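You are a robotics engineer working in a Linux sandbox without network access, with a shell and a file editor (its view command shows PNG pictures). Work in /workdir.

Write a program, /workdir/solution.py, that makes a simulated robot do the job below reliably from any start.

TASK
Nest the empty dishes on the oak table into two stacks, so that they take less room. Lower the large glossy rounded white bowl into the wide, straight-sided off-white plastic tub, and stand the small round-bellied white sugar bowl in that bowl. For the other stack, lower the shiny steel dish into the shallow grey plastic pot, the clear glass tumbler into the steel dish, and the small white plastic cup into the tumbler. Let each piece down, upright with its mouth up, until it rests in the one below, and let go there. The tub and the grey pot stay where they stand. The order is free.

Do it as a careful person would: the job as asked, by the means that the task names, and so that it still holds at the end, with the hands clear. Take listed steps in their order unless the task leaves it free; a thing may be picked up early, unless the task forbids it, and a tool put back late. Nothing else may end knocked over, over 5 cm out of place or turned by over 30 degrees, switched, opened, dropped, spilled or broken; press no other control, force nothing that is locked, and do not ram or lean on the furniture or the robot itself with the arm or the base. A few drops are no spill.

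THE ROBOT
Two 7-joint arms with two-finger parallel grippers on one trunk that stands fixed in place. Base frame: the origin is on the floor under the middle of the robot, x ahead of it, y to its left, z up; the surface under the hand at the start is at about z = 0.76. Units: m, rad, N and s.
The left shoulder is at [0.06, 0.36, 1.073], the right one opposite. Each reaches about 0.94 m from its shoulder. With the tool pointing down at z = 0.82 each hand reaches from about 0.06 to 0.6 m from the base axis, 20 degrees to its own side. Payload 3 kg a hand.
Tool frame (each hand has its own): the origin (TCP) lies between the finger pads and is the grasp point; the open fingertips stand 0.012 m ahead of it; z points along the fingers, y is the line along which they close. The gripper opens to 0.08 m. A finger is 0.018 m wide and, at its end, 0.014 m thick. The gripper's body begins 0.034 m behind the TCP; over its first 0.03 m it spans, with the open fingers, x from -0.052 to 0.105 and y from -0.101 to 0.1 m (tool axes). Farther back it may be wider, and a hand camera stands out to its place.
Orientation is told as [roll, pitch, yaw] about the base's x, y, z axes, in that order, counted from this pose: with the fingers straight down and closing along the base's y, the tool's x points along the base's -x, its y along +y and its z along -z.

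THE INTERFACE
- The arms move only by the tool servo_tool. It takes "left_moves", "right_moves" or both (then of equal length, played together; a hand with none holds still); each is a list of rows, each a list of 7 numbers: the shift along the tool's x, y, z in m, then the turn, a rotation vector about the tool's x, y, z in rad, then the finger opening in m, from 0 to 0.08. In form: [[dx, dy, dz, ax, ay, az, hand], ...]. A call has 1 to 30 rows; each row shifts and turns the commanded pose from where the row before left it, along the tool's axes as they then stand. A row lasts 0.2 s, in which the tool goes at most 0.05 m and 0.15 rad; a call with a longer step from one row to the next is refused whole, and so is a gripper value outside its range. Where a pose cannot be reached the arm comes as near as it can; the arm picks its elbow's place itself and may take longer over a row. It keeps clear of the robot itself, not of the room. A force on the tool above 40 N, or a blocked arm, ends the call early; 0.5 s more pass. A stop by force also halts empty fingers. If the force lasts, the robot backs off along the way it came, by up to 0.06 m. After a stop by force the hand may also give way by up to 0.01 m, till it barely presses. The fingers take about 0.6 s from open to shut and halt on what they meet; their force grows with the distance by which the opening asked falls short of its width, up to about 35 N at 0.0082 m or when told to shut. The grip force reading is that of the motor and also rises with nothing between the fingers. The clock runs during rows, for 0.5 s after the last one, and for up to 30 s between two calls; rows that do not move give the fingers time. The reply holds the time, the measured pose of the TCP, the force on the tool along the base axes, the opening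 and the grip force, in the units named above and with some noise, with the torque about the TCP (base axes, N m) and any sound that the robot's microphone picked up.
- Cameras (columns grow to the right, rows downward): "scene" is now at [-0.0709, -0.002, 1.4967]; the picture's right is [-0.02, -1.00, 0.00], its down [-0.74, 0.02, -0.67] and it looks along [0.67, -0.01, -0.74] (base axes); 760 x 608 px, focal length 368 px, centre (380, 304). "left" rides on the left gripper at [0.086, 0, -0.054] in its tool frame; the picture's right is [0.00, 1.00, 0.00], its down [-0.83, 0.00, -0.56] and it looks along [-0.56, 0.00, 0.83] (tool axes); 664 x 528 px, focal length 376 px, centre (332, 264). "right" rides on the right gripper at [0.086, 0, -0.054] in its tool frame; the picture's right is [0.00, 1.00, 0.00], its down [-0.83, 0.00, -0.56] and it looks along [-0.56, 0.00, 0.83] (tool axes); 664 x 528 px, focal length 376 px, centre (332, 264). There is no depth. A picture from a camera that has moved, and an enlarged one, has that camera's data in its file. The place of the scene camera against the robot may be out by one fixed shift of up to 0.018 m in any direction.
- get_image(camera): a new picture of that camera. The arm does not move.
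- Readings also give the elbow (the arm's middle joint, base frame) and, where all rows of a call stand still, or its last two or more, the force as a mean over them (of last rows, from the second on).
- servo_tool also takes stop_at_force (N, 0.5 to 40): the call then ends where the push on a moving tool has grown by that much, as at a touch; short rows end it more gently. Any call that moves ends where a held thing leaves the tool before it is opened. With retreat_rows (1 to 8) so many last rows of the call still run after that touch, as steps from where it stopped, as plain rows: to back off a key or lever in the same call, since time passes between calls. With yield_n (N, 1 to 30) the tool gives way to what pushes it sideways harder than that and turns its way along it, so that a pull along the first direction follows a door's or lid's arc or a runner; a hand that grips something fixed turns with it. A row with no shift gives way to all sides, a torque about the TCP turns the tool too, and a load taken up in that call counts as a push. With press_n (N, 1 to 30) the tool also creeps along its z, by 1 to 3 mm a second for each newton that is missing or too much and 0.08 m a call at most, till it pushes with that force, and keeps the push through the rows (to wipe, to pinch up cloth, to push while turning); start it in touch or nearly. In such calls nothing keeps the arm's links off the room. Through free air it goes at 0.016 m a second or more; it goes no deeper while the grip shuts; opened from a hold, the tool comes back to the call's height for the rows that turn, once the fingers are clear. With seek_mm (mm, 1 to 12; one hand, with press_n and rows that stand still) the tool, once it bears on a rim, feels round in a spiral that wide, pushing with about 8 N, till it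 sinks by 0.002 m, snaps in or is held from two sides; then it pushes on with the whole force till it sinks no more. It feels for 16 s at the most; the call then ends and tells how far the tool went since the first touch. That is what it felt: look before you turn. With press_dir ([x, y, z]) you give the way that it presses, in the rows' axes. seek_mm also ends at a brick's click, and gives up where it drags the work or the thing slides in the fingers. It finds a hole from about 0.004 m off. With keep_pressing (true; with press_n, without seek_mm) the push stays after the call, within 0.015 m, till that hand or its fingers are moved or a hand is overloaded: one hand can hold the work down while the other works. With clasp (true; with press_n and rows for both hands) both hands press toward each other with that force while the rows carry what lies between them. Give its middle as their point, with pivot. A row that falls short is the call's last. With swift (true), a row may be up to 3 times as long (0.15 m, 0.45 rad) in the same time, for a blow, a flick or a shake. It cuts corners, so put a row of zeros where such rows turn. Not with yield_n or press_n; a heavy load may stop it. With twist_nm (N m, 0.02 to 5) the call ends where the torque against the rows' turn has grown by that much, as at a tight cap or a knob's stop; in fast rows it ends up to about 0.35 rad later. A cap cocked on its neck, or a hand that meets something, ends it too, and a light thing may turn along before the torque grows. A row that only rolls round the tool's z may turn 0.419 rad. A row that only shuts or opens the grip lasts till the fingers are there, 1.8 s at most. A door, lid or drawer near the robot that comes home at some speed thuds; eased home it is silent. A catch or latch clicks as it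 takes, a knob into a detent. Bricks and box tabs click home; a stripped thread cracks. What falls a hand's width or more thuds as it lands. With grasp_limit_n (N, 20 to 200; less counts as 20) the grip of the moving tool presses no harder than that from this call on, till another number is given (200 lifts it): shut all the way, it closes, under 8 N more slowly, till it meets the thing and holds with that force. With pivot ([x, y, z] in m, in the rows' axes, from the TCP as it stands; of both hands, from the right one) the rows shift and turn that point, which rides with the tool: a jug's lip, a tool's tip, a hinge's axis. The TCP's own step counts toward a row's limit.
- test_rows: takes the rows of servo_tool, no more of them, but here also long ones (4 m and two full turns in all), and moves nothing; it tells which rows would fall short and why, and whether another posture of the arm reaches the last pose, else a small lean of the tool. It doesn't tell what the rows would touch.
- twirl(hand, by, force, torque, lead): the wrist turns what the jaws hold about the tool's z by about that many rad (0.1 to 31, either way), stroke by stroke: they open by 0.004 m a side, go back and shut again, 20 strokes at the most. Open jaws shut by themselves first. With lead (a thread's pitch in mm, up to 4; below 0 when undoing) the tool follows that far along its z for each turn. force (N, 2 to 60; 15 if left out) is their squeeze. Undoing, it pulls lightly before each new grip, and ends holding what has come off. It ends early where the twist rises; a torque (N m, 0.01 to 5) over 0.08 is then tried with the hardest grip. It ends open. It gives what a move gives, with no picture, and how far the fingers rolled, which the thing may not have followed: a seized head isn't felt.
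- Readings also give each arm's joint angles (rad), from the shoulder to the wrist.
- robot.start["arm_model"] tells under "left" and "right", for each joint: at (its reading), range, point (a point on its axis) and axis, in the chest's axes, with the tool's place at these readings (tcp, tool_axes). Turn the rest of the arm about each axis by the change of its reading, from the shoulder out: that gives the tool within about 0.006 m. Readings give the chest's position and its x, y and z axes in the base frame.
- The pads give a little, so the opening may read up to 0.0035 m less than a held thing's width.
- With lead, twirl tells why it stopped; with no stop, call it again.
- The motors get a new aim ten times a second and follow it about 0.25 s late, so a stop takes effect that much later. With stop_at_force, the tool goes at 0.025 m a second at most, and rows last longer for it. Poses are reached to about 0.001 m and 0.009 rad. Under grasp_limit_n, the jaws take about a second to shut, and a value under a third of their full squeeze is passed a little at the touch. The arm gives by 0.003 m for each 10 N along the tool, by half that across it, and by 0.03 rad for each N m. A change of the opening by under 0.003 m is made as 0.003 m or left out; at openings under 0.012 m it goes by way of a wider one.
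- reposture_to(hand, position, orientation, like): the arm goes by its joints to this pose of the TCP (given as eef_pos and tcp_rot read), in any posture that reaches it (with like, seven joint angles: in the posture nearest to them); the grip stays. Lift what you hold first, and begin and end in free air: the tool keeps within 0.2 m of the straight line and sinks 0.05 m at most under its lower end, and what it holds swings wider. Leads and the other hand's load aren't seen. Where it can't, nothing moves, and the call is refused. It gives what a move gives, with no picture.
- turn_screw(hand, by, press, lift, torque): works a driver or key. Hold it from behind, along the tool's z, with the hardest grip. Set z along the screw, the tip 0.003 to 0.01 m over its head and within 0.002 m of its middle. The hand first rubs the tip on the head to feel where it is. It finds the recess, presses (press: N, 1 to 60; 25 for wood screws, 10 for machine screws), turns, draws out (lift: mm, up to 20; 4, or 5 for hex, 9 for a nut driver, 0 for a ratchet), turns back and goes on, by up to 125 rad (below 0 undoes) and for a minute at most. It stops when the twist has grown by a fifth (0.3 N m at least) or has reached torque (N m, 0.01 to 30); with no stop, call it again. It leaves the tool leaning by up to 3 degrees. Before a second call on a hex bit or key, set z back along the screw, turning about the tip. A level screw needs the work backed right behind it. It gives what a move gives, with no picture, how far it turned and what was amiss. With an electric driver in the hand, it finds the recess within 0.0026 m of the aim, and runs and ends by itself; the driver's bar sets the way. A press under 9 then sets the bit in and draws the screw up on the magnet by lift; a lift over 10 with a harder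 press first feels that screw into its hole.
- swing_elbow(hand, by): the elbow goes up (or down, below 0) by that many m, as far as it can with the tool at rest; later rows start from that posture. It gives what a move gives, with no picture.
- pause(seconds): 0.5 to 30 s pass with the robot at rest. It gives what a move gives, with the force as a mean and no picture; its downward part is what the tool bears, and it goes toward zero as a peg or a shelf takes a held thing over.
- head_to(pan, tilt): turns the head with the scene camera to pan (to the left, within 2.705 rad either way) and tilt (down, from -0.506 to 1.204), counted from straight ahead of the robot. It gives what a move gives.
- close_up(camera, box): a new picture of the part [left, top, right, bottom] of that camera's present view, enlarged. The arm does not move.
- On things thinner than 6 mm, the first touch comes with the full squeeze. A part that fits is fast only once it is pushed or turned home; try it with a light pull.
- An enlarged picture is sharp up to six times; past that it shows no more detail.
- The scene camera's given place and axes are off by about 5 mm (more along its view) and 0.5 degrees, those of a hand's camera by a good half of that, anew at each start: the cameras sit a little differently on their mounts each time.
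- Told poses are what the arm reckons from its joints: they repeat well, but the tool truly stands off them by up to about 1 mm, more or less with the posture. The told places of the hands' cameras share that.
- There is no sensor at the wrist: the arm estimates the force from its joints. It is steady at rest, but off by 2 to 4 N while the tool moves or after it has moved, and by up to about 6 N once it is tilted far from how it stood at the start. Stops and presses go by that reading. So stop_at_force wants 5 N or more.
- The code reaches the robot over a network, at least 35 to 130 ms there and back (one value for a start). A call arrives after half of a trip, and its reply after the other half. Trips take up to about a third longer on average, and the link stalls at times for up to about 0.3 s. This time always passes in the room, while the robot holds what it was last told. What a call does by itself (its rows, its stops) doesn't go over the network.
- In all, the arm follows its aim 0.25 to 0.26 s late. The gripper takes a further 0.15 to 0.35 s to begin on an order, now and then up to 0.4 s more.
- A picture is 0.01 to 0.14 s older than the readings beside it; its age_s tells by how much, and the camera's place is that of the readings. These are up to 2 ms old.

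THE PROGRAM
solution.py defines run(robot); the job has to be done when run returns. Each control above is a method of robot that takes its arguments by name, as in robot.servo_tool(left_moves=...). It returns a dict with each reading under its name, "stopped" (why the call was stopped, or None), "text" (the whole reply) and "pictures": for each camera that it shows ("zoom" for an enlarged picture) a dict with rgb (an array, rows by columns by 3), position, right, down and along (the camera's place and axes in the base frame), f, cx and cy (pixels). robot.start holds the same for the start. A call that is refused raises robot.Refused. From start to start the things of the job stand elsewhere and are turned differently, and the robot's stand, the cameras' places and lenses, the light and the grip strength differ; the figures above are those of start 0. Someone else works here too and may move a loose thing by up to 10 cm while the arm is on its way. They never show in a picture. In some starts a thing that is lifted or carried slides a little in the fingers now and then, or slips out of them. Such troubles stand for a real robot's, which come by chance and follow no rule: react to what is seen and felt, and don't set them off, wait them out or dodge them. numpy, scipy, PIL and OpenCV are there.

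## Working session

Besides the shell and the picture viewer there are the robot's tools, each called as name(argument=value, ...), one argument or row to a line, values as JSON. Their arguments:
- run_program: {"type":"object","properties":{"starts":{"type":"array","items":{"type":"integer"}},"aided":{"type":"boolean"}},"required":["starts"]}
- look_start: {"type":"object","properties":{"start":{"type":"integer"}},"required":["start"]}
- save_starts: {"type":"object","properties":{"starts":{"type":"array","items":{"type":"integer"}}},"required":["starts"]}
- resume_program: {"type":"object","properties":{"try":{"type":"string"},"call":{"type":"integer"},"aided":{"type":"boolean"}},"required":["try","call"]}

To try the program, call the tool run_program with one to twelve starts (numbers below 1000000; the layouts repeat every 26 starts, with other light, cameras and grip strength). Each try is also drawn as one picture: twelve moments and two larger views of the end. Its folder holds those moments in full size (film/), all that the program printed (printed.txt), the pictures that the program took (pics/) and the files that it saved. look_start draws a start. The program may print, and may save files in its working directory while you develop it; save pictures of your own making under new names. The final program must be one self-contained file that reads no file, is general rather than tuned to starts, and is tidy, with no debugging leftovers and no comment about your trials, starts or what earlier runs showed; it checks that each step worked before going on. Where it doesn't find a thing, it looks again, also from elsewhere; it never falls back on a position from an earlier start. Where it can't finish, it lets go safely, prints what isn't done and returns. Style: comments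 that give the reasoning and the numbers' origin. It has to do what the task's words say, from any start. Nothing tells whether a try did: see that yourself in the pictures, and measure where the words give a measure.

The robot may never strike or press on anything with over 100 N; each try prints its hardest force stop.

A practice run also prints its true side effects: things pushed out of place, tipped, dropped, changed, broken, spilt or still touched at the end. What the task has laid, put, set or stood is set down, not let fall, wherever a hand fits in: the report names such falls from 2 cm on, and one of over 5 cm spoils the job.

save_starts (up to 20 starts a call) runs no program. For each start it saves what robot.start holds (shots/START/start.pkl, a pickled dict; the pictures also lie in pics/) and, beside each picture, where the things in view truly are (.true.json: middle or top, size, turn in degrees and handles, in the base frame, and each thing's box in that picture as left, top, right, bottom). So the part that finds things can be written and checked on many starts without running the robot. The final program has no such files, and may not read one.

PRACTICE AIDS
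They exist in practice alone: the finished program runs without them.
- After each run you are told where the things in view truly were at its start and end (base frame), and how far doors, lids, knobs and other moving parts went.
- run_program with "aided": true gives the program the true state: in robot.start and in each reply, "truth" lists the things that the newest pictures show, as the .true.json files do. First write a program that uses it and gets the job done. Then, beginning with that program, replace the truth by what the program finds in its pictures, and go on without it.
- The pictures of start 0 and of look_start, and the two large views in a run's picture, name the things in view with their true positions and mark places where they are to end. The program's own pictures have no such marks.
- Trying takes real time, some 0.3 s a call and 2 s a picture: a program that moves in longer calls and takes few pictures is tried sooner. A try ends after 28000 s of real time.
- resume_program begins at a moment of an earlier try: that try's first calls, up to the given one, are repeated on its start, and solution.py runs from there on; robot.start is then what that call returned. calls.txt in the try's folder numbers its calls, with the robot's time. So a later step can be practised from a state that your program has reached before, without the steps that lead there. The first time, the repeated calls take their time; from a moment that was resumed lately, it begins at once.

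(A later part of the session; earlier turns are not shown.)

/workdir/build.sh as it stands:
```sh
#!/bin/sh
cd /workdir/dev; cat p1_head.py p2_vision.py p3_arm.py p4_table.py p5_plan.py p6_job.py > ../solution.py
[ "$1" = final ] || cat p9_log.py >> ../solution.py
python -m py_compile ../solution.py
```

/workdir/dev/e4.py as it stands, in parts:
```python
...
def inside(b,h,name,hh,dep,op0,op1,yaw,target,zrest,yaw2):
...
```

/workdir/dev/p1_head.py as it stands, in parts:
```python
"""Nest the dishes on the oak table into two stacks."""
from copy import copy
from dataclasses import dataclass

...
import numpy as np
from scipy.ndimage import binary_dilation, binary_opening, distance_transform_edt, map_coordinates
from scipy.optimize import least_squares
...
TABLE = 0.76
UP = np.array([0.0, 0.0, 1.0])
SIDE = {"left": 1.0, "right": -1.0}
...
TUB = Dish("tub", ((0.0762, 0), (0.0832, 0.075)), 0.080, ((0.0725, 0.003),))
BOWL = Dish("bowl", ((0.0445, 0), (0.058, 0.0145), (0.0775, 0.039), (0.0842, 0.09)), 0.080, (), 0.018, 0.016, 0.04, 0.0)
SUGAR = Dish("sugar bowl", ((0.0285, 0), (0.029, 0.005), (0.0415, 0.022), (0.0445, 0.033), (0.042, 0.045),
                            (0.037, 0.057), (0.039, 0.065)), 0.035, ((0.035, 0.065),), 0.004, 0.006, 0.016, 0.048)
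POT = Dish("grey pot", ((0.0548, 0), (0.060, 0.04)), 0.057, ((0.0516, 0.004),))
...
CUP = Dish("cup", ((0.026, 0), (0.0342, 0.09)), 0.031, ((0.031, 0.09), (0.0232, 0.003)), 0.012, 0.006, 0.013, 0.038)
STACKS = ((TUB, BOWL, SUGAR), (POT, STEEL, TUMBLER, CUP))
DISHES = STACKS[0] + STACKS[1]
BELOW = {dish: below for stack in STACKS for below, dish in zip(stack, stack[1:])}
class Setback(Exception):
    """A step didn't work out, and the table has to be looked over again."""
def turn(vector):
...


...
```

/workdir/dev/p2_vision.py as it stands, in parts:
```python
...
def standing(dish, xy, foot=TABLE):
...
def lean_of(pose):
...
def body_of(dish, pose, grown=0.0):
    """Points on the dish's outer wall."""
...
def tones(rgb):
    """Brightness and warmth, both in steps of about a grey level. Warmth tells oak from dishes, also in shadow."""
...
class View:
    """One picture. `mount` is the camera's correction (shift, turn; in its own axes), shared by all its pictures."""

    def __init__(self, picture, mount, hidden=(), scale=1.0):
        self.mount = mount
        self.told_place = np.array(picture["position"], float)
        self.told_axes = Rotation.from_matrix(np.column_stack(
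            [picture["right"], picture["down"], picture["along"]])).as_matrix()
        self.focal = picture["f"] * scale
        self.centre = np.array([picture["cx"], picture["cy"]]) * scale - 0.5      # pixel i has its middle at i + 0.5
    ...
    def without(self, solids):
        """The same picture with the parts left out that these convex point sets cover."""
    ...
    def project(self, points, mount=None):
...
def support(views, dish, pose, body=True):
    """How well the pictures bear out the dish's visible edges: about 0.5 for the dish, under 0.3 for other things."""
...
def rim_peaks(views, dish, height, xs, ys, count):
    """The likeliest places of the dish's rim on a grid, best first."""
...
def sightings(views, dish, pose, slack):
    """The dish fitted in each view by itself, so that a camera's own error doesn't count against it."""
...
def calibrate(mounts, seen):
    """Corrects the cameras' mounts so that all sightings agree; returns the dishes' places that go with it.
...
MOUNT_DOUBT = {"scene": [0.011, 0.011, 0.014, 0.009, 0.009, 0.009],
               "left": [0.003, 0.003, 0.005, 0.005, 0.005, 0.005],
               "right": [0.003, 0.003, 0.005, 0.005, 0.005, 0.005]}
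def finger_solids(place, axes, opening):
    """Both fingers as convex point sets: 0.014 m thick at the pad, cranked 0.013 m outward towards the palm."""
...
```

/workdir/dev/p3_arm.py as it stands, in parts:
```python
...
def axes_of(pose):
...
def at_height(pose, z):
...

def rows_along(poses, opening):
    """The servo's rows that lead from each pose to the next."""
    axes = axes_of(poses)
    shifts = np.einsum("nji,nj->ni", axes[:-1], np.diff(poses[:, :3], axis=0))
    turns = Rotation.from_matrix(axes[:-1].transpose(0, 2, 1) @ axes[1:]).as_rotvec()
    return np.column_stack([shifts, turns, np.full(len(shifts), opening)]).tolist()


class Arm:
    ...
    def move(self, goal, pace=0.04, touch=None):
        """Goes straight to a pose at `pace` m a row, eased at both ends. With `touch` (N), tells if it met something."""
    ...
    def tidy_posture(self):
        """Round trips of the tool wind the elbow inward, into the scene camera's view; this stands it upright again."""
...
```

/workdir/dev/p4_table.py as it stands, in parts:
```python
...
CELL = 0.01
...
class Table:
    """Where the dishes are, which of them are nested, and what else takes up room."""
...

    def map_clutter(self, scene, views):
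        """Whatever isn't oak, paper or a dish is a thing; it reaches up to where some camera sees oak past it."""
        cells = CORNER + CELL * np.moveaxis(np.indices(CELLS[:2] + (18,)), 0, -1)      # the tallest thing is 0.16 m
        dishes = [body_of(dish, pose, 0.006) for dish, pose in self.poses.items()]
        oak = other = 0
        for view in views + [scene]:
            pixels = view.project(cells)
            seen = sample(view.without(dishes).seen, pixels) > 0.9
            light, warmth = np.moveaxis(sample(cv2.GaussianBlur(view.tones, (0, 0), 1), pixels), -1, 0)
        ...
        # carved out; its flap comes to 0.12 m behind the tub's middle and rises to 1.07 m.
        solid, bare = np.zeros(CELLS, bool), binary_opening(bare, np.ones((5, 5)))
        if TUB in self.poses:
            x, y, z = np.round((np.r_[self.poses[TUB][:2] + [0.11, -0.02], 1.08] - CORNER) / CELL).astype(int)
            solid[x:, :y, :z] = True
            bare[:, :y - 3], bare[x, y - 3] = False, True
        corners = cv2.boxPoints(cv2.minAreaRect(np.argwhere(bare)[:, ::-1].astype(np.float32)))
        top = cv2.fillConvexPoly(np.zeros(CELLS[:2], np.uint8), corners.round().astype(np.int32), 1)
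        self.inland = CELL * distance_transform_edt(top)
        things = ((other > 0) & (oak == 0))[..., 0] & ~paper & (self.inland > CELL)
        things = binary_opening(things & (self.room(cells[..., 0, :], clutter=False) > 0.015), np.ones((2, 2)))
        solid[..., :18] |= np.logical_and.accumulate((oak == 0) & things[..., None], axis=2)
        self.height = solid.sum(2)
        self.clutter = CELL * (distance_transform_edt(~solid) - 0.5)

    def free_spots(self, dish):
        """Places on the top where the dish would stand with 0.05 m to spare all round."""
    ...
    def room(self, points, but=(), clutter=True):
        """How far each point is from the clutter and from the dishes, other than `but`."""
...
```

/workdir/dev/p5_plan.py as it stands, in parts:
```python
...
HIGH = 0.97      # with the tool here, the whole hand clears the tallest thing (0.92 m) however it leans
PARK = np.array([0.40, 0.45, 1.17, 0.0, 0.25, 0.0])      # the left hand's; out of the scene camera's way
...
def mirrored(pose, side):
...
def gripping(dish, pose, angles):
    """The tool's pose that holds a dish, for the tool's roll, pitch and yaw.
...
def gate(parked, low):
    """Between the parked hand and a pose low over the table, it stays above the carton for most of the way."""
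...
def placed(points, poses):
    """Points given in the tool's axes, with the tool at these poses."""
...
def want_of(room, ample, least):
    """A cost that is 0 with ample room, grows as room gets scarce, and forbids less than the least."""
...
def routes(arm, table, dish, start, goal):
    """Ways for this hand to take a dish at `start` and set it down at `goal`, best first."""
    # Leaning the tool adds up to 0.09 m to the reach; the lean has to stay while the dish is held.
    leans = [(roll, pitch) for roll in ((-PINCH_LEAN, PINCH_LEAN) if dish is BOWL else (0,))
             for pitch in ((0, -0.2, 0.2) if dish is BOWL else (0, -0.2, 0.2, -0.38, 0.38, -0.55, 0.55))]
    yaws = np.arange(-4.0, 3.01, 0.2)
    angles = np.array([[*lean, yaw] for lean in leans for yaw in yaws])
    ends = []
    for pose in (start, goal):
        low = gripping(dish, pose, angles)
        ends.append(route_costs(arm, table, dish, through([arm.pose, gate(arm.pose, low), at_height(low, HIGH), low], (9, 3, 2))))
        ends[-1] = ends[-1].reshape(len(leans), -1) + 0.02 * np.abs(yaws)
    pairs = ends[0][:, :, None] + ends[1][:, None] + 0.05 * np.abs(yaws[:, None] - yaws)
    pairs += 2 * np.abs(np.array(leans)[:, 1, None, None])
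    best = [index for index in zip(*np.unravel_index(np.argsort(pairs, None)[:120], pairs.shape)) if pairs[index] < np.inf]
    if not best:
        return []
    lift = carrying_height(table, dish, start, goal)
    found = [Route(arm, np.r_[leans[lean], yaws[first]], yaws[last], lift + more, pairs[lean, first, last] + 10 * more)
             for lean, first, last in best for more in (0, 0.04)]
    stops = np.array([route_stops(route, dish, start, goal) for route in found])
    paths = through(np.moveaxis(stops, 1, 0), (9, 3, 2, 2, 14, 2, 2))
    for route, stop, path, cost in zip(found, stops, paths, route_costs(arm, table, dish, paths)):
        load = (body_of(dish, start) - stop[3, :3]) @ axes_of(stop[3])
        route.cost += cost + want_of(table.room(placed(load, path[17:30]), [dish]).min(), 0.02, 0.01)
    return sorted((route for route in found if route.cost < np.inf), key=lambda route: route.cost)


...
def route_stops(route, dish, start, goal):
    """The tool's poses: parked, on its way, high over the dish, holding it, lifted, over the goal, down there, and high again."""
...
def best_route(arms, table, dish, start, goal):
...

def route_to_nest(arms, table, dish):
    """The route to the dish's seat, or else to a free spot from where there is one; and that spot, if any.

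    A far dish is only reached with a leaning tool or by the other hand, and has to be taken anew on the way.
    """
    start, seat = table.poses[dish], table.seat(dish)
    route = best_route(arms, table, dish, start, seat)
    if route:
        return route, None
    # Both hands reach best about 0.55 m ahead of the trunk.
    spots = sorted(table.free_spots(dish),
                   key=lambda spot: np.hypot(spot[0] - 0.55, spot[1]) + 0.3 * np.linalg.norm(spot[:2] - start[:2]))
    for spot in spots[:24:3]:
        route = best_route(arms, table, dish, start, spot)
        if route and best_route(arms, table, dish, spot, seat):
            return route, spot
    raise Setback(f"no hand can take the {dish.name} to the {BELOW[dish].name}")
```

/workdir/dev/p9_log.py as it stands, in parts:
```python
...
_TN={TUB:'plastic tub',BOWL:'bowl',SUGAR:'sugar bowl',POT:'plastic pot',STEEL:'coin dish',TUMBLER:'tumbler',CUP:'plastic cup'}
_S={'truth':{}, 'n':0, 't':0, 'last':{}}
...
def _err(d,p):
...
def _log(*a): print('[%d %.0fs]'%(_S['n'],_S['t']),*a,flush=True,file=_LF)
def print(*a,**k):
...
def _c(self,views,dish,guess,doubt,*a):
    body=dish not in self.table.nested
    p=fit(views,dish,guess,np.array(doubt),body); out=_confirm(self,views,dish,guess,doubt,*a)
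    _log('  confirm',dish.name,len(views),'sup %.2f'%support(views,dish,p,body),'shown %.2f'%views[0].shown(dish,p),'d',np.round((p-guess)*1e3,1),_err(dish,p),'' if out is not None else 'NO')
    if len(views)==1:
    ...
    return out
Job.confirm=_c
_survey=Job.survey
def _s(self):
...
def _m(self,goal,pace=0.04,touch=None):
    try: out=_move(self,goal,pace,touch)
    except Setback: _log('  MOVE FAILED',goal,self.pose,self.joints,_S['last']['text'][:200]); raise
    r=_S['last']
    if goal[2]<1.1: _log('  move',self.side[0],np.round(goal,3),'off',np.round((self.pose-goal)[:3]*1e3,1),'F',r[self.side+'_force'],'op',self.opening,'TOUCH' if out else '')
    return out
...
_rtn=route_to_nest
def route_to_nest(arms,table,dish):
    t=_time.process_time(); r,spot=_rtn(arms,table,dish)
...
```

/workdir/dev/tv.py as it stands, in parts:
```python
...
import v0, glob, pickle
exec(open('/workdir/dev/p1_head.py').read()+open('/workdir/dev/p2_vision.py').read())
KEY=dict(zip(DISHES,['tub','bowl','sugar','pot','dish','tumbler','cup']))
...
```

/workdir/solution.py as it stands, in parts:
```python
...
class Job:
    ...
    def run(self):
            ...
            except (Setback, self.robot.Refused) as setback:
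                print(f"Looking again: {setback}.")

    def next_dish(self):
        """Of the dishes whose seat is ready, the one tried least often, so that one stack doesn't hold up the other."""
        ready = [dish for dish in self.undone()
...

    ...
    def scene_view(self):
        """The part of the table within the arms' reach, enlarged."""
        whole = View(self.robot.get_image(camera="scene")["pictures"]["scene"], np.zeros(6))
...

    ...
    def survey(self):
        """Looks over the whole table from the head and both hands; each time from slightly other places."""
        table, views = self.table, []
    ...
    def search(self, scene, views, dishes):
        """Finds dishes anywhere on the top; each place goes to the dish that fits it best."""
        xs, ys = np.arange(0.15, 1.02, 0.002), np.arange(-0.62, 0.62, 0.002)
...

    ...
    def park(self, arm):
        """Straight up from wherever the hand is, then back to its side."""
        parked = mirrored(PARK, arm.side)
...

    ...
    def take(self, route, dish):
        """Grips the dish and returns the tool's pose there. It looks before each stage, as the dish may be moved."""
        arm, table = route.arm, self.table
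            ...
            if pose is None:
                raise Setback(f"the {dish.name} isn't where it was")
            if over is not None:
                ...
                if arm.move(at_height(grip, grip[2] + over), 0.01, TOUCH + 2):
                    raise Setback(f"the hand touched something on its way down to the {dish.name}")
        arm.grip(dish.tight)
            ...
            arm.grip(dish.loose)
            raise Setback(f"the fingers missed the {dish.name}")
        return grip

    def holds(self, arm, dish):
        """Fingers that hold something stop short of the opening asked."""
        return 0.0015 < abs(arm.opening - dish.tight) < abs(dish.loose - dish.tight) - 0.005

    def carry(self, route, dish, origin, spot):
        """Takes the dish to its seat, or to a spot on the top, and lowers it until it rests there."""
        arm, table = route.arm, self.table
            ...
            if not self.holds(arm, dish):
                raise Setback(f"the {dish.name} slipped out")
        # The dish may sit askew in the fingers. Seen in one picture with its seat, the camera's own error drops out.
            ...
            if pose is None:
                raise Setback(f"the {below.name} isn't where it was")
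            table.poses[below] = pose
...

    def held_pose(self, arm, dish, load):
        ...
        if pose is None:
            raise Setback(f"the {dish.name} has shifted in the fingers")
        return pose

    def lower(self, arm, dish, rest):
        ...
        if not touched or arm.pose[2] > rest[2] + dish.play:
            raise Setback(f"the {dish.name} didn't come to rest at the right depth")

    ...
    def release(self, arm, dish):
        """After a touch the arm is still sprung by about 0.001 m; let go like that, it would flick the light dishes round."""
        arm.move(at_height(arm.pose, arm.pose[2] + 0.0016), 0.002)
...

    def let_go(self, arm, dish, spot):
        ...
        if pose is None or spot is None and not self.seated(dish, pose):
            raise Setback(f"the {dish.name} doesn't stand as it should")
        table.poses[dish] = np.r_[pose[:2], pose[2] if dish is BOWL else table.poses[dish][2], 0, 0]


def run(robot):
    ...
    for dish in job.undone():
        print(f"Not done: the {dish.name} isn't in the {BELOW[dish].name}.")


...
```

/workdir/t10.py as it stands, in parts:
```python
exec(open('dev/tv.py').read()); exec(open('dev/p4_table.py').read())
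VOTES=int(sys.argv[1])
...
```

View /workdir/pics/a.png

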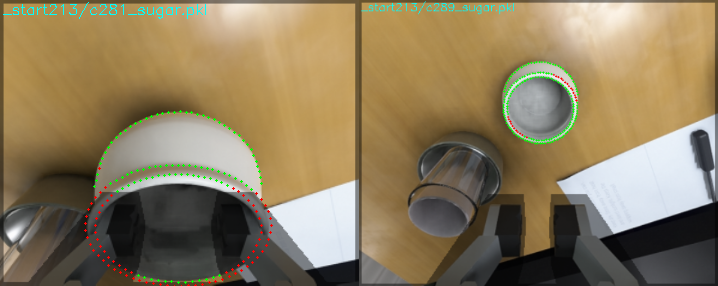

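```bash
cd /workdir; cat > dev/p6_job.py <<'E'
# ---------------------------------------------------------------- the job

# Where the left hand looks from (the right one mirrors it): parked, over the near side, across, and over the far side.
OUTLOOKS = np.array([PARK, [0.38, 0.20, 1.17, 0, 0.4, 0.1], [0.60, 0.20, 1.17, 0, 0.3, -1.4], [0.67, 0.14, 1.17, 0, 0.25, 0.1]])
SURE = 0.29      # the least support that counts as having seen a dish
STILL_THERE = 0.2      # close up, its rim is partly white on white, but there is nothing else to mistake for it
TOUCH = 6      # N; the force reading is off by up to 4 N while the tool moves


class Job:
    def __init__(self, robot):
        self.robot = robot
        self.arms = [Arm(robot, side) for side in SIDE]
        self.mounts = {name: np.zeros(6) for name in MOUNT_DOUBT}
        self.table = Table()
        self.surveys = 0
        self.tries = dict.fromkeys(BELOW, 0)

    def run(self):
        """Works until a survey shows both stacks complete, or three in a row show nothing worth another try."""
        self.robot.head_to(pan=0.0, tilt=0.85)
        idle = 0
        while idle < 3:
            idle += 1
            try:
                self.survey()
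                if not self.undone():
                    return
                while dish := self.next_dish():
                    idle = 0
                    self.tries[dish] += 1
                    self.nest(dish)
            except (Setback, self.robot.Refused) as setback:
                print(f"Looking again: {setback}.")

    def undone(self):
        return [dish for dish in BELOW if dish not in self.table.nested]

    def in_place(self, dish):
        return dish in self.table.nested or dish not in BELOW and dish in self.table.poses

    def next_dish(self):
        """Of the dishes whose seat is ready, the one tried least often, so that one stack doesn't hold up the other."""
        ready = [dish for dish in self.undone()
                 if dish in self.table.poses and self.in_place(BELOW[dish]) and self.tries[dish] < 5]
        return min(ready, key=self.tries.get, default=None)

    # Looking

    def hand_view(self, arm, scale=1.0):
        picture = self.robot.get_image(camera=arm.side)["pictures"][arm.side]
        return View(picture, self.mounts[arm.side], finger_solids(arm.pose[:3], axes_of(arm.pose), arm.opening), scale)

    def scene_view(self):
        """The part of the table within the arms' reach, enlarged."""
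        whole = View(self.robot.get_image(camera="scene")["pictures"]["scene"], np.zeros(6))
        corners = whole.project(np.array([[x, y, TABLE + z] for x in (0.3, 1.0) for y in (-0.56, 0.56) for z in (0, 0.1)]))
        box = np.r_[corners.min(0) - 5, corners.max(0) + 25].clip(0, whole.tones.shape[1::-1] * 2)
        picture = self.robot.close_up(camera="scene", box=box.astype(int).tolist())["pictures"]["zoom"]
        return View(picture, self.mounts["scene"])

    def confirm(self, views, dish, guess, doubt, least=SURE):
        """The dish's pose if it is seen near the guess, else None. Inside another, it shows only its mouth."""
        body = self.table.room(guess[:3] - dish.height * UP, [dish], clutter=False) > 0
        pose = fit(views, dish, guess, np.array(doubt), body)
        return pose if support(views, dish, pose, body) > least else None

    def survey(self):
        """Looks over the whole table from the head and both hands; each time from slightly other places."""
        table, views = self.table, []
        shift = np.array([0.03, 0.04, 0, 0, 0, 0.3]) * (0, 1, -1)[self.surveys % 3]
        self.surveys += 1
        for arm in self.arms:
            self.park(arm)
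        scene = self.scene_view()
        for arm in self.arms:
            for outlook in OUTLOOKS:
                arm.move(mirrored(outlook + shift, arm.side))
                views.append(self.hand_view(arm))
            self.park(arm)
        for stack in STACKS:
            self.review(views + [scene], stack)
        self.search(scene, views, [dish for dish in DISHES if dish not in table.poses])
        table.map_clutter(scene, views)

    def review(self, views, stack):
        """Forgets the dishes that aren't where they were, unless they are seen in their seats."""
        table = self.table
        # The top of a stack vouches for the dishes under it; if it is gone, the next one down shows.
        for dish in reversed(stack):
            if dish in table.poses:
                pose = self.confirm(views, dish, table.poses[dish], (0.004, 0.004, 0.002, 0.02, 0.02))
                if pose is None:
                    del table.poses[dish]
                    table.nested.discard(dish)
                else:
                    table.poses[dish][:2] = pose[:2]
                    if self.in_place(dish):
                        break
        for dish in stack[1:]:
            if dish not in table.poses and self.in_place(BELOW[dish]):
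                self.check_seat(views, dish)

    def search(self, scene, views, dishes):
        """Finds dishes anywhere on the top; each place goes to the dish that fits it best."""
        xs, ys = np.arange(0.15, 1.02, 0.002), np.arange(-0.62, 0.62, 0.002)
        offers, seen = [], {}
        for dish in dishes:
            for peak in rim_peaks(views, dish, TABLE + dish.height, xs, ys, 4):
                found = sightings(views, dish, peak, 0.004)
                if found:
                    pose = standing(dish, np.median([own for _, own, _, _ in found], axis=0))
                    found += sightings([scene], dish, pose, 0.012)
                    _, _, supports, shown = zip(*found)
                    offers.append((np.dot(supports, shown) / (sum(shown) + 0.3), dish, pose, found))
        for score, dish, pose, found in sorted(offers, key=lambda offer: -offer[0]):
            if score > SURE and dish not in seen and self.table.room(pose[:3] - dish.height * UP, clutter=False) > 0.5 * dish.rim:
                seen[dish] = pose, [sighting for sighting in found if sighting[2] > SURE]
                self.table.poses[dish] = pose
        if len(seen) >= 4:      # fewer dishes don't pin the cameras down
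            poses = calibrate(self.mounts, seen)
            for dish, pose in poses.items():
                seen[dish] = pose, [sighting for sighting in sightings(views + [scene], dish, pose, 0.0015) if sighting[2] > SURE]
            self.table.poses.update(calibrate(self.mounts, seen))

    def check_seat(self, views, dish):
        """Notes a dish that is seen in the one below: as nested if it is upright, in the middle and all the way down."""
        seat = self.table.seat(dish)
        pose = self.confirm(views, dish, seat, (0.004, 0.004, dish.play / 2, 0.03, 0.03))
        if pose is not None:
            miss = pose - seat
            if np.hypot(*miss[:2]) < 0.015 and miss[2] < dish.play and np.hypot(*miss[3:]) < 0.12:
                self.table.nested.add(dish)
                pose[2:] = pose[2] if dish is BOWL else seat[2], 0, 0      # the others stand on a floor of known height
            self.table.poses[dish] = pose

    def held_pose(self, arm, dish, lever):
        """How the dish sits in the fingers; `lever` leads from the TCP to where the middle of its rim should be."""
        view, axes = self.hand_view(arm, 0.45), axes_of(arm.pose)
        swings = axes.T * [[0.012], [0.012], [0.09]]      # the pads settle on the wall, which turns it about the tool's z
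        ways = np.block([[np.cross(swings, lever), swings[:, :2]], [0.0015 * axes.T, np.zeros((3, 2))]])
        # A rounded lip shows several edges, so a fit that takes the dish to have slid has to be clearly the better one.
        poses = [fit([view], dish, np.r_[arm.pose[:3] + lever, 0, 0], ways * np.c_[slack].T) for slack in
                 ((1, 1, 1, 1, 1, 1), (5, 7, 1, 2, 1, 4))]
        firm, slid = (support([view], dish, pose) for pose in poses)
        if max(firm, slid) < STILL_THERE:
            raise Setback(f"the {dish.name} has shifted in the fingers")
        return poses[int(slid > firm + 0.08)]

    # Handling

    def park(self, arm):
        """Straight up from wherever the hand is, then back to its side."""
        parked = mirrored(PARK, arm.side)
        if np.abs(arm.pose - parked).max() > 0.02:
            if arm.pose[2] < HIGH - 0.01:
                arm.move(at_height(arm.pose, HIGH), 0.02)
            if arm.pose[2] < 1.12:
                arm.move(gate(parked, arm.pose))
            arm.move(parked)
        arm.tidy_posture()

    def nest(self, dish):
        """Takes a dish to its seat, by way of a free spot on the top if need be, and checks from above how it stands."""
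        table = self.table
        for _ in range(3):
            route, spot = route_to_nest(self.arms, table, dish)
            arm, origin = route.arm, self.take(route, dish)
            try:
                self.carry(route, dish, origin, spot)
            except (Setback, self.robot.Refused):
                self.put_back(route, dish, origin)
                raise
            finally:
                self.release(arm, dish)
            arm.move(at_height(arm.pose, HIGH), 0.02)
            if spot is None:
                del table.poses[dish]
                self.check_seat([self.hand_view(arm, 0.6)], dish)
                if dish not in table.nested:
                    table.poses.pop(dish, None)
                    raise Setback(f"the {dish.name} doesn't stand as it should")
                return self.park(arm)
            table.poses[dish] = spot
            self.park(arm)

    def take(self, route, dish):
        """Grips the dish and returns the tool's pose there. It looks before each stage, as the dish may be moved."""
        arm, table = route.arm, self.table
        arm.grip(dish.loose)
        grip = gripping(dish, table.poses[dish], route.take)
        arm.move(gate(arm.pose, grip))
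        arm.move(at_height(grip, HIGH))
        for over, least in ((0.025, SURE), (0.0, STILL_THERE)):      # at 0.025 m the fingertips are still above the rim
            pose = self.confirm([self.hand_view(arm, 0.6)], dish, table.poses[dish], (0.003, 0.003, 0.001, 0, 0), least)
            if pose is None:
                raise Setback(f"the {dish.name} isn't where it was")
            table.poses[dish][:2] = pose[:2]
            grip = gripping(dish, table.poses[dish], route.take)
            if np.hypot(*(grip - arm.pose)[:2]) > 0.003:
                arm.move(at_height(grip, arm.pose[2]), 0.02)
            if arm.move(at_height(grip, grip[2] + over), 0.01, TOUCH + 2):
                raise Setback(f"the hand touched something on its way down to the {dish.name}")
        arm.grip(dish.tight)
        if not self.holds(arm, dish):
            arm.grip(dish.loose)
            raise Setback(f"the fingers missed the {dish.name}")
        return grip

    def holds(self, arm, dish):
        """Fingers that hold something stop short of the opening asked."""
        return 0.0015 < abs(arm.opening - dish.tight) < abs(dish.loose - dish.tight) - 0.005

    def carry(self, route, dish, origin, spot):
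        """Takes the dish to its seat, or to a spot on the top, and lowers it until it rests there."""
        arm, table = route.arm, self.table
        start, goal = table.poses[dish], table.seat(dish) if spot is None else spot
        for stop, pace in zip(route_stops(route, dish, start, goal)[4:6], (0.015, 0.03)):
            arm.move(stop, pace)
            if not self.holds(arm, dish):
                raise Setback(f"the {dish.name} slipped out")
        # The dish and its seat are seen from the same place, so the camera's own error drops out between them.
        held = self.held_pose(arm, dish, axes_of(arm.pose) @ axes_of(origin).T @ (start[:3] - origin[:3]))
        if spot is None:
            below, view = BELOW[dish], self.hand_view(arm, 0.6).without([body_of(dish, held, 0.001)])
            pose = self.confirm([view], below, table.poses[below], (0.002, 0.002, 0, 0, 0))
            if pose is None:
                raise Setback(f"the {below.name} isn't where it was")
            table.poses[below] = pose
            goal = table.seat(dish)
        level = lean_of(held).T if np.hypot(*held[3:]) > 0.035 else np.eye(3)      # less is the picture's own scatter
        rest = swung(arm.pose, level, held[:3], goal[:3])
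        arm.move(at_height(rest, arm.pose[2]), 0.01)
        if dish is BOWL and spot is None:
            self.settle_bowl(arm, rest, goal[:3])
        else:
            self.lower(arm, dish, rest)

    def lower(self, arm, dish, rest):
        """Lets the dish down until it bears on something; returns by how much that is above the tool's pose `rest`."""
        touched = (arm.move(at_height(rest, rest[2] + dish.play), 0.01, TOUCH)
                   or arm.move(at_height(rest, rest[2] - 0.02), 0.002, TOUCH))
        if not touched or arm.pose[2] > rest[2] + dish.play:
            raise Setback(f"the {dish.name} didn't come to rest at the right depth")
        return arm.pose[2] - rest[2]

    def settle_bowl(self, arm, rest, middle):
        """Feels for the turn at which the bowl goes deepest into the tub.

        Their walls bear on each other with 14 flats. Half a flat out of line, the bowl stays 0.016 m proud, and less
        by a parabola on either side. It is lifted clear for each turn, or it would drag the tub round.
        """
        twists = np.linspace(-FLAT / 2, FLAT / 2, 27)
        misfit, twist = np.zeros(len(twists)), 0.0
        proud = self.lower(arm, BOWL, rest)
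        for _ in range(3):
            if proud < 0.003:
                return
            misfit += (0.016 * (1 - (2 * ((twists - twist) / FLAT % 1) - 1) ** 2) - proud) ** 2
            twist = twists[misfit.argmin()]
            pose = swung(rest, turn(twist * UP), middle, middle)
            arm.move(at_height(arm.pose, rest[2] + BOWL.play + 0.002), 0.01)
            arm.move(at_height(pose, arm.pose[2]), 0.01)
            proud = self.lower(arm, BOWL, pose)

    def put_back(self, route, dish, origin):
        """Sets a dish that couldn't be placed down where it came from, or, if that way is barred, where it is."""
        arm = route.arm
        height = max(arm.pose[2], origin[2] + route.lift - (self.table.poses[dish][2] - dish.height))
        with suppress(Setback):
            for stop in (arm.pose, origin):
                if self.holds(arm, dish):
                    arm.move(at_height(stop, height), 0.02)
        if self.holds(arm, dish):
            with suppress(Setback):
                arm.move(at_height(arm.pose, origin[2] - 0.02), 0.003, TOUCH)

    def release(self, arm, dish):
        """After a touch the arm is still sprung by about 0.001 m; let go like that, it would flick the light dishes round."""
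        with suppress(Setback):
            arm.move(at_height(arm.pose, arm.pose[2] + 0.0016), 0.002)
        arm.grip(dish.loose)


def run(robot):
    job = Job(robot)
    job.run()
    for dish in job.undone():
        print(f"Not done: the {dish.name} isn't in the {BELOW[dish].name}.")


E
python - <<'E'
p='dev/p1_head.py'; s=open(p).read()
s=s.replace("from copy import copy\n","from contextlib import suppress\nfrom copy import copy\n")
s=s.replace("(), 0.018, 0.016, 0.04, 0.0)","(), 0.018, 0.022, 0.04, 0.0)").replace("((0.035, 0.065),), 0.004, 0.006,","((0.035, 0.065),), 0.004, 0.01,")
s=s.replace("distance_transform_edt, map_coordinates","distance_transform_edt, map_coordinates, maximum_filter1d")
s=s.replace("STACKS = (","FLAT = 2 * np.pi / 14      # the walls bear on each other with 14 flats\nSTACKS = (")
open(p,'w').write(s)
p='dev/p3_arm.py'; s=open(p).read()
s=s.replace('''def rows_along(''','''def swung(pose, rotation, about, to):
    """The tool's pose after what it holds is turned about a point, and that point is taken to another place."""
    angles = Rotation.from_matrix(rotation @ axes_of(pose) * [-1, 1, -1]).as_euler("xyz")
    angles[2] += 2 * np.pi * np.round((pose[5] - angles[2]) / (2 * np.pi))
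    return np.r_[to + rotation @ (pose[:3] - about), angles]


def rows_along(''')
open(p,'w').write(s)
p='dev/p4_table.py'; s=open(p).read()
s=s.replace('''        self.inland = CELL * distance_transform_edt(top)
        things = ((other > 0) & (oak == 0))[..., 0] & ~paper & (self.inland > CELL)
''','''        self.inland = CELL * distance_transform_edt(top & ~paper)
        things = ((other > 0) & (oak == 0))[..., 0] & ~paper & (distance_transform_edt(top) > 1)
''')
open(p,'w').write(s)
p='dev/p5_plan.py'; s=open(p).read()
s=s.replace('''    pairs = ends[0]''','''    if dish is BOWL:      # it may have to be turned by half a flat either way in the tub
        ends[1] = maximum_filter1d(ends[1], 3)
    pairs = ends[0]''')
s=s.replace("pairs[lean, first, last] + 10 * more)","pairs[lean, first, last] + 10 * more)")
s=s.replace('''        route.cost += cost + want_of(table.room(placed(load, path[17:30]), [dish]).min(), 0.02, 0.01)
''','''        route.cost += cost + want_of(table.room(placed(load, path[17:30]), [dish]).min(), 0.02, 0.01)
        route.cost += 20 * max(route.lift - 0.9, 0)      # a higher way is one over other things, where a slip would do harm
''')
a=s.index('def route_to_nest')
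s=s[:a]+'''def route_to_nest(arms, table, dish):
    """The route to the dish's seat, or else to a free spot from where there is a better one; and that spot, if any.

    A far dish is only reached with a leaning tool or by the other hand, and has to be taken anew on the way.
    """
    start, seat = table.poses[dish], table.seat(dish)
    best = best_route(arms, table, dish, start, seat), None
    cost = best[0].cost if best[0] else np.inf
    # Both hands reach best about 0.55 m ahead of the trunk.
    spots = sorted(table.free_spots(dish),
                   key=lambda spot: np.hypot(spot[0] - 0.55, spot[1]) + 0.3 * np.linalg.norm(spot[:2] - start[:2]))
    for spot in spots[:24:3]:
        if cost < 2:
            break
        first = best_route(arms, table, dish, start, spot)
        second = first and first.cost + 1 < cost and best_route(arms, table, dish, spot, seat)
        if second and first.cost + second.cost + 1 < cost:      # the extra handling counts 1
            best, cost = (first, spot), first.cost + second.cost + 1
    if best[0] is None:
        raise Setback(f"no hand can take the {dish.name} to the {BELOW[dish].name}")
    return best


'''
open(p,'w').write(s)
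p='dev/p9_log.py'; s=open(p).read()
s=s.replace("    body=dish not in self.table.nested\n","    body=self.table.room(guess[:3] - dish.height * UP, [dish], clutter=False) > 0\n")
s=s.replace("_survey=Job.survey","""_hp=Job.held_pose
def _h(self,arm,dish,lever):
    global fit
    f0=fit; got=[]
    def spy(views,d,g,w,*a):
        p=f0(views,d,g,w,*a); v=views[0]
        _log('  held',d.name,'sup %.2f'%support(views,d,p),'d',np.round((p-g)*1e3,1),_err(d,p))
        pickle.dump(dict(rgb=v.rgb,seen=v.seen>0,place=v.told_place,axes=v.told_axes,focal=v.focal,centre=v.centre,mount=v.mount.copy(),dish=d.name,guess=g,doubt=w,body=True,pose=p,truth=_S['truth'].get(_TN[d])),open('c%03d_held_%s.pkl'%(_S['n'],d.name.split()[0]),'wb'))
        return p
    fit=spy
    try: return _hp(self,arm,dish,lever)
    finally: fit=f0
Job.held_pose=_h
_survey=Job.survey""")
s=s.replace("_S['last']['text'][:200]","_S['last']['stopped']")
open(p,'w').write(s)
E
./build.sh; cat t12.py
```

```text
import sys,time,pickle; sys.path.insert(0,'/workdir/dev'); import v0
exec(''.join(open(f'/workdir/dev/{f}.py').read() for f in ('p1_head','p2_vision','p3_arm','p4_table','p5_plan')))
KEY=dict(zip(DISHES,['tub','bowl','sugar','pot','dish','tumbler','cup']))
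class R: pass
Arm.can_follow=lambda s,p:True
def world(s):
    r=R(); r.start=pickle.load(open(f'/workdir/shots/{s}/start.pkl','rb')); arms=[Arm(r,h) for h in SIDE]
    for a in arms:
        q=a.joints[None]
        for p in np.linspace(a.pose,mirrored(PARK,a.side),30):
            for _ in range(2):
                pl,ax,pts,sp=a.forward(q); e=np.hstack([p[:3]-pl,Rotation.from_matrix(axes_of(p)@ax.transpose(0,2,1)).as_rotvec()])
                J=np.concatenate([np.cross(sp,pl[:,None]-pts),sp],2)[0].T; q=q+np.linalg.pinv(J)@e[0]
        a.joints=q[0]; a.pose=mirrored(PARK,a.side)
    T=v0.truth(s); t=Table(); t.poses={d:standing(d,T[KEY[d]]) for d in DISHES}
    c=CORNER+CELL*np.moveaxis(np.indices(CELLS),0,-1); rel=c[...,:2]-T['tub']; solid=(rel[...,0]>.11)&(rel[...,1]<-.02)&(c[...,2]<1.08)
    for o,r_,z in (((.232,.139),.034,.93),((.215,.026),.07,.93),((.51,.13),.035,.91),((.52,.24),.015,.86),((.63,.44),.1,.93)): solid|=(np.linalg.norm(rel-o,axis=-1)<r_)&(c[...,2]<z)
    t.clutter=CELL*(distance_transform_edt(~solid)-.5); rel=rel[:,:,0]; t.inland=CELL*distance_transform_edt((rel[...,0]>-.22)&(rel[...,1]>-.05)&(rel[...,1]<.82))
    return arms,t
if __name__=='__main__':
  for s in range(26):
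    arms,t=world(s); t0=time.process_time(); out=[]
    for d in BELOW:
        for _ in range(2):
            try: r,spot=route_to_nest(arms,t,d)
            except Setback as e: out.append(KEY[d][:3]+':FAIL'); t.poses[d]=t.seat(d); t.nested.add(d); break
            out.append('%s:%s p%+.1f y%+.1f>%+.1f h%.2f c%.1f%s'%(KEY[d][:3],r.arm.side[0],r.take[1],r.take[2],r.yaw,r.lift,r.cost,'' if spot is None else ' VIA'))
            t.poses[d]=t.seat(d) if spot is None else spot
            if spot is None: t.nested.add(d); break
    print(s,' | '.join(out),'%.0fs'%(time.process_time()-t0),flush=True)
```

```bash
cd /workdir; python - <<'E'
p='dev/p6_job.py'; s=open(p).read()
a=s.index("        # The top of a stack vouches"); b=s.index("    def search(")
s=s[:a]+'''        for dish in reversed(stack):
            if dish in table.poses:
                pose = self.confirm(views, dish, table.poses[dish], (0.004, 0.004, 0.002, 0.02, 0.02))
                if pose is None:
                    del table.poses[dish]
                    table.nested.discard(dish)
                else:
                    table.poses[dish][:2] = pose[:2]
            if dish not in table.poses and dish in BELOW and self.in_place(BELOW[dish]):
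                self.check_seat(views, dish)
            if dish in table.poses and table.inside(dish, table.poses[dish]):
                return      # the top of a stack hides the dishes under it, and vouches for them

'''+s[b:]
s=s.replace("        body = self.table.room(guess[:3] - dish.height * UP, [dish], clutter=False) > 0\n","        body = not self.table.inside(dish, guess)\n")
open(p,'w').write(s)
p='dev/p4_table.py'; s=open(p).read()
s=s.replace('''    def map_clutter(''','''    def inside(self, dish, pose):
        """Whether a dish at this pose has its foot in another one."""
        return self.room(pose[:3] - dish.height * UP, [dish], clutter=False) < 0

    def map_clutter(''')
open(p,'w').write(s)
E
./build.sh; python t12.py | grep -E "VIA|FAIL|c[2-9]\." | cut -c1-260
```

```text
0 bow:l p+0.0 y+0.0>+0.0 h0.86 c0.0 | sug:r p-0.2 y+3.0>+3.0 h0.94 c1.8 VIA | sug:r p+0.0 y+0.0>+0.0 h0.90 c0.9 | dis:l p+0.0 y+0.4>+0.4 h0.83 c0.0 | tum:r p+0.0 y+0.0>+0.0 h0.83 c0.0 | cup:r p+0.0 y+0.0>+0.0 h0.89 c0.0 24s
1 bow:r p+0.0 y-0.6>-0.4 h0.86 c0.1 | sug:l p+0.2 y-3.2>-1.8 h0.83 c0.6 VIA | sug:r p+0.0 y-0.4>-0.4 h0.90 c0.3 | dis:l p+0.0 y+0.0>+0.0 h0.83 c0.0 | tum:r p+0.0 y+0.0>+0.0 h0.83 c0.0 | cup:r p+0.0 y+0.0>+0.0 h0.89 c0.0 9s
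2 bow:l p+0.0 y-0.4>-0.2 h0.86 c0.0 | sug:l p-0.6 y-0.4>-1.0 h0.79 c1.9 VIA | sug:r p+0.0 y+0.2>+0.0 h0.90 c0.1 | dis:l p+0.0 y+0.0>+0.0 h0.83 c0.0 | tum:l p+0.0 y-0.4>-0.4 h0.83 c0.8 | cup:l p+0.0 y+0.0>+0.0 h0.89 c0.0 20s
4 bow:l p+0.0 y-0.8>-0.4 h0.86 c0.0 | sug:l p-0.2 y-0.6>-0.6 h0.79 c0.5 VIA | sug:r p+0.0 y+0.0>+0.0 h0.90 c0.9 | dis:l p+0.0 y-2.2>-2.8 h0.83 c0.1 | tum:r p+0.0 y+1.0>+1.0 h0.83 c0.0 | cup:l p+0.0 y+0.0>+0.0 h0.89 c0.0 29s
5 bow:r p+0.0 y+0.0>+0.0 h0.86 c0.0 | sug:l p+0.0 y+0.0>+0.0 h0.83 c0.0 VIA | sug:r p+0.0 y+0.0>+0.0 h0.90 c0.0 | dis:l p+0.0 y+0.0>+0.0 h0.83 c0.0 | tum:r p+0.0 y+0.8>+0.8 h0.88 c0.4 | cup:r p+0.0 y+0.0>+0.0 h0.89 c0.0 9s
6 bow:r p+0.0 y-0.4>-0.4 h0.86 c0.0 | sug:l p+0.0 y+0.0>+0.0 h0.79 c0.0 VIA | sug:r p+0.0 y+0.0>+0.0 h0.90 c0.2 | dis:l p+0.0 y-0.8>-0.8 h0.83 c0.1 | tum:r p+0.0 y+1.0>+1.0 h0.83 c0.0 | cup:r p+0.0 y+0.0>+0.0 h0.89 c0.0 9s
9 bow:r p+0.0 y-0.6>-0.4 h0.86 c0.0 | sug:r p-0.6 y+0.0>+1.4 h0.79 c1.3 VIA | sug:r p+0.0 y-0.4>-0.4 h0.90 c0.3 | dis:l p+0.0 y-0.8>-0.8 h0.83 c0.0 | tum:r p+0.0 y+1.0>+1.0 h0.87 c0.0 | cup:l p+0.0 y+0.0>+0.0 h0.89 c0.0 21s
13 bow:r p+0.0 y-0.4>-0.4 h0.86 c0.0 | sug:l p+0.6 y-3.4>-3.4 h0.79 c1.2 VIA | sug:r p+0.0 y+0.0>+0.0 h0.90 c0.2 | dis:l p+0.0 y+0.0>+0.0 h0.83 c0.0 | tum:r p+0.0 y+0.0>+0.0 h0.83 c0.1 | cup:l p+0.0 y+0.0>+0.0 h0.89 c0.1 22s
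14 bow:r p+0.0 y+0.0>+0.0 h0.86 c0.0 | sug:l p+0.4 y-3.0>-3.0 h0.79 c0.9 VIA | sug:r p+0.0 y-0.6>-0.4 h0.90 c0.1 | dis:l p+0.0 y+0.0>+0.0 h0.83 c0.0 | tum:r p+0.0 y+0.0>+0.0 h0.88 c0.0 | cup:l p+0.0 y+0.0>+0.0 h0.89 c0.0 8s
15 bow:l p+0.0 y+0.0>+0.0 h0.86 c0.0 | sug:r p-0.4 y+0.0>+0.0 h0.79 c0.8 VIA | sug:r p+0.0 y+0.0>+0.0 h0.90 c0.9 | dis:l p+0.0 y-0.4>-0.4 h0.83 c0.0 | tum:r p+0.0 y+0.0>+0.0 h0.83 c0.0 | cup:r p+0.0 y+0.0>+0.0 h0.89 c0.0 29s
16 bow:l p+0.0 y-0.8>+0.0 h0.86 c0.1 | sug:l p-0.2 y-0.6>-0.6 h0.79 c0.4 VIA | sug:r p+0.0 y+0.0>+0.0 h0.90 c0.9 | dis:l p+0.0 y+0.0>+0.0 h0.83 c0.0 | tum:l p+0.0 y+0.0>+0.0 h0.83 c0.1 | cup:r p+0.0 y+0.0>+0.0 h0.89 c0.0 25s
17 bow:r p+0.0 y+0.6>-0.4 h0.86 c0.1 | sug:r p-0.6 y-0.2>+1.6 h0.85 c2.1 VIA | sug:r p+0.0 y+0.0>+0.0 h0.90 c0.2 | dis:l p+0.0 y+0.0>+0.0 h0.83 c0.1 | tum:l p+0.0 y+0.0>+0.0 h0.83 c0.2 | cup:r p+0.0 y+0.0>+0.0 h0.89 c0.0 17s
18 bow:r p+0.0 y+0.2>+0.2 h0.86 c0.0 | sug:l p-0.2 y-0.4>-0.2 h0.83 c0.5 VIA | sug:r p+0.0 y+0.0>+0.0 h0.90 c0.0 | dis:l p+0.0 y+0.0>+0.0 h0.83 c0.0 | tum:l p+0.0 y+0.0>+0.0 h0.83 c0.0 | cup:l p+0.0 y+0.0>+0.0 h0.89 c0.0 8s
19 bow:r p+0.0 y-0.4>-0.4 h0.90 c0.2 | sug:l p+0.6 y-3.6>-3.4 h0.79 c2.4 VIA | sug:r p+0.0 y+0.0>+0.0 h0.90 c0.2 | dis:l p+0.0 y+0.0>+0.0 h0.83 c0.0 | tum:r p-0.2 y+0.2>+0.2 h0.83 c0.4 | cup:l p+0.0 y+0.0>+0.0 h0.89 c0.0 20s
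20 bow:l p+0.0 y+0.0>+0.0 h0.86 c0.0 | sug:r p+0.0 y-0.4>-0.4 h0.91 c0.3 VIA | sug:r p+0.0 y+0.0>+0.0 h0.90 c0.9 | dis:l p+0.0 y-0.4>-0.4 h0.83 c0.0 | tum:l p+0.0 y+0.0>+0.0 h0.83 c0.0 | cup:l p+0.0 y+0.0>+0.0 h0.89 c0.0 20s
21 bow:r p+0.0 y+0.2>+0.2 h0.92 c1.4 | sug:l p-0.6 y-0.4>-0.4 h0.79 c2.6 VIA | sug:r p+0.0 y+0.0>+0.0 h0.90 c0.0 | dis:l p+0.0 y+0.0>+0.0 h0.83 c0.0 | tum:r p+0.0 y+0.4>+0.4 h0.83 c0.0 | cup:r p+0.0 y+0.0>+0.0 h0.89 c0.0 18s
22 bow:l p+0.0 y+0.0>+0.0 h0.86 c0.0 | sug:r p+0.0 y+2.8>+2.6 h0.93 c2.8 VIA | sug:l p+0.0 y-0.6>-0.4 h0.90 c0.2 | dis:l p+0.0 y+0.8>+0.8 h0.83 c0.0 | tum:l p+0.0 y+0.0>+0.0 h0.83 c0.0 | cup:r p-0.4 y+0.2>+0.2 h0.89 c0.8 20s
23 bow:r p+0.0 y-0.4>-0.4 h0.86 c0.0 | sug:r p+0.0 y+0.0>+0.4 h0.79 c0.9 VIA | sug:r p+0.0 y-0.4>-0.4 h0.90 c0.2 | dis:l p+0.0 y+0.0>+0.0 h0.83 c0.0 | tum:r p+0.0 y+0.0>+0.0 h0.83 c0.0 | cup:r p+0.0 y+0.4>+0.4 h0.89 c0.1 21s
24 bow:r p+0.0 y-0.6>-0.4 h0.86 c0.1 | sug:r p-0.4 y-0.6>+0.0 h0.79 c0.9 VIA | sug:r p+0.0 y+0.0>+0.0 h0.90 c0.1 | dis:l p+0.0 y+0.0>+0.0 h0.83 c0.0 | tum:r p+0.0 y+0.2>+0.2 h0.83 c0.0 | cup:l p+0.0 y+0.0>+0.0 h0.89 c0.0 8s
25 bow:r p+0.0 y-0.4>-0.4 h0.86 c0.1 | sug:r p-0.2 y-0.4>+1.4 h0.79 c1.2 VIA | sug:r p+0.0 y-0.4>-0.2 h0.90 c0.4 | dis:l p+0.0 y+0.0>+0.0 h0.83 c0.0 | tum:r p+0.0 y+0.0>+0.0 h0.83 c0.0 | cup:r p+0.0 y+0.0>+0.0 h0.89 c0.0 21s
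```

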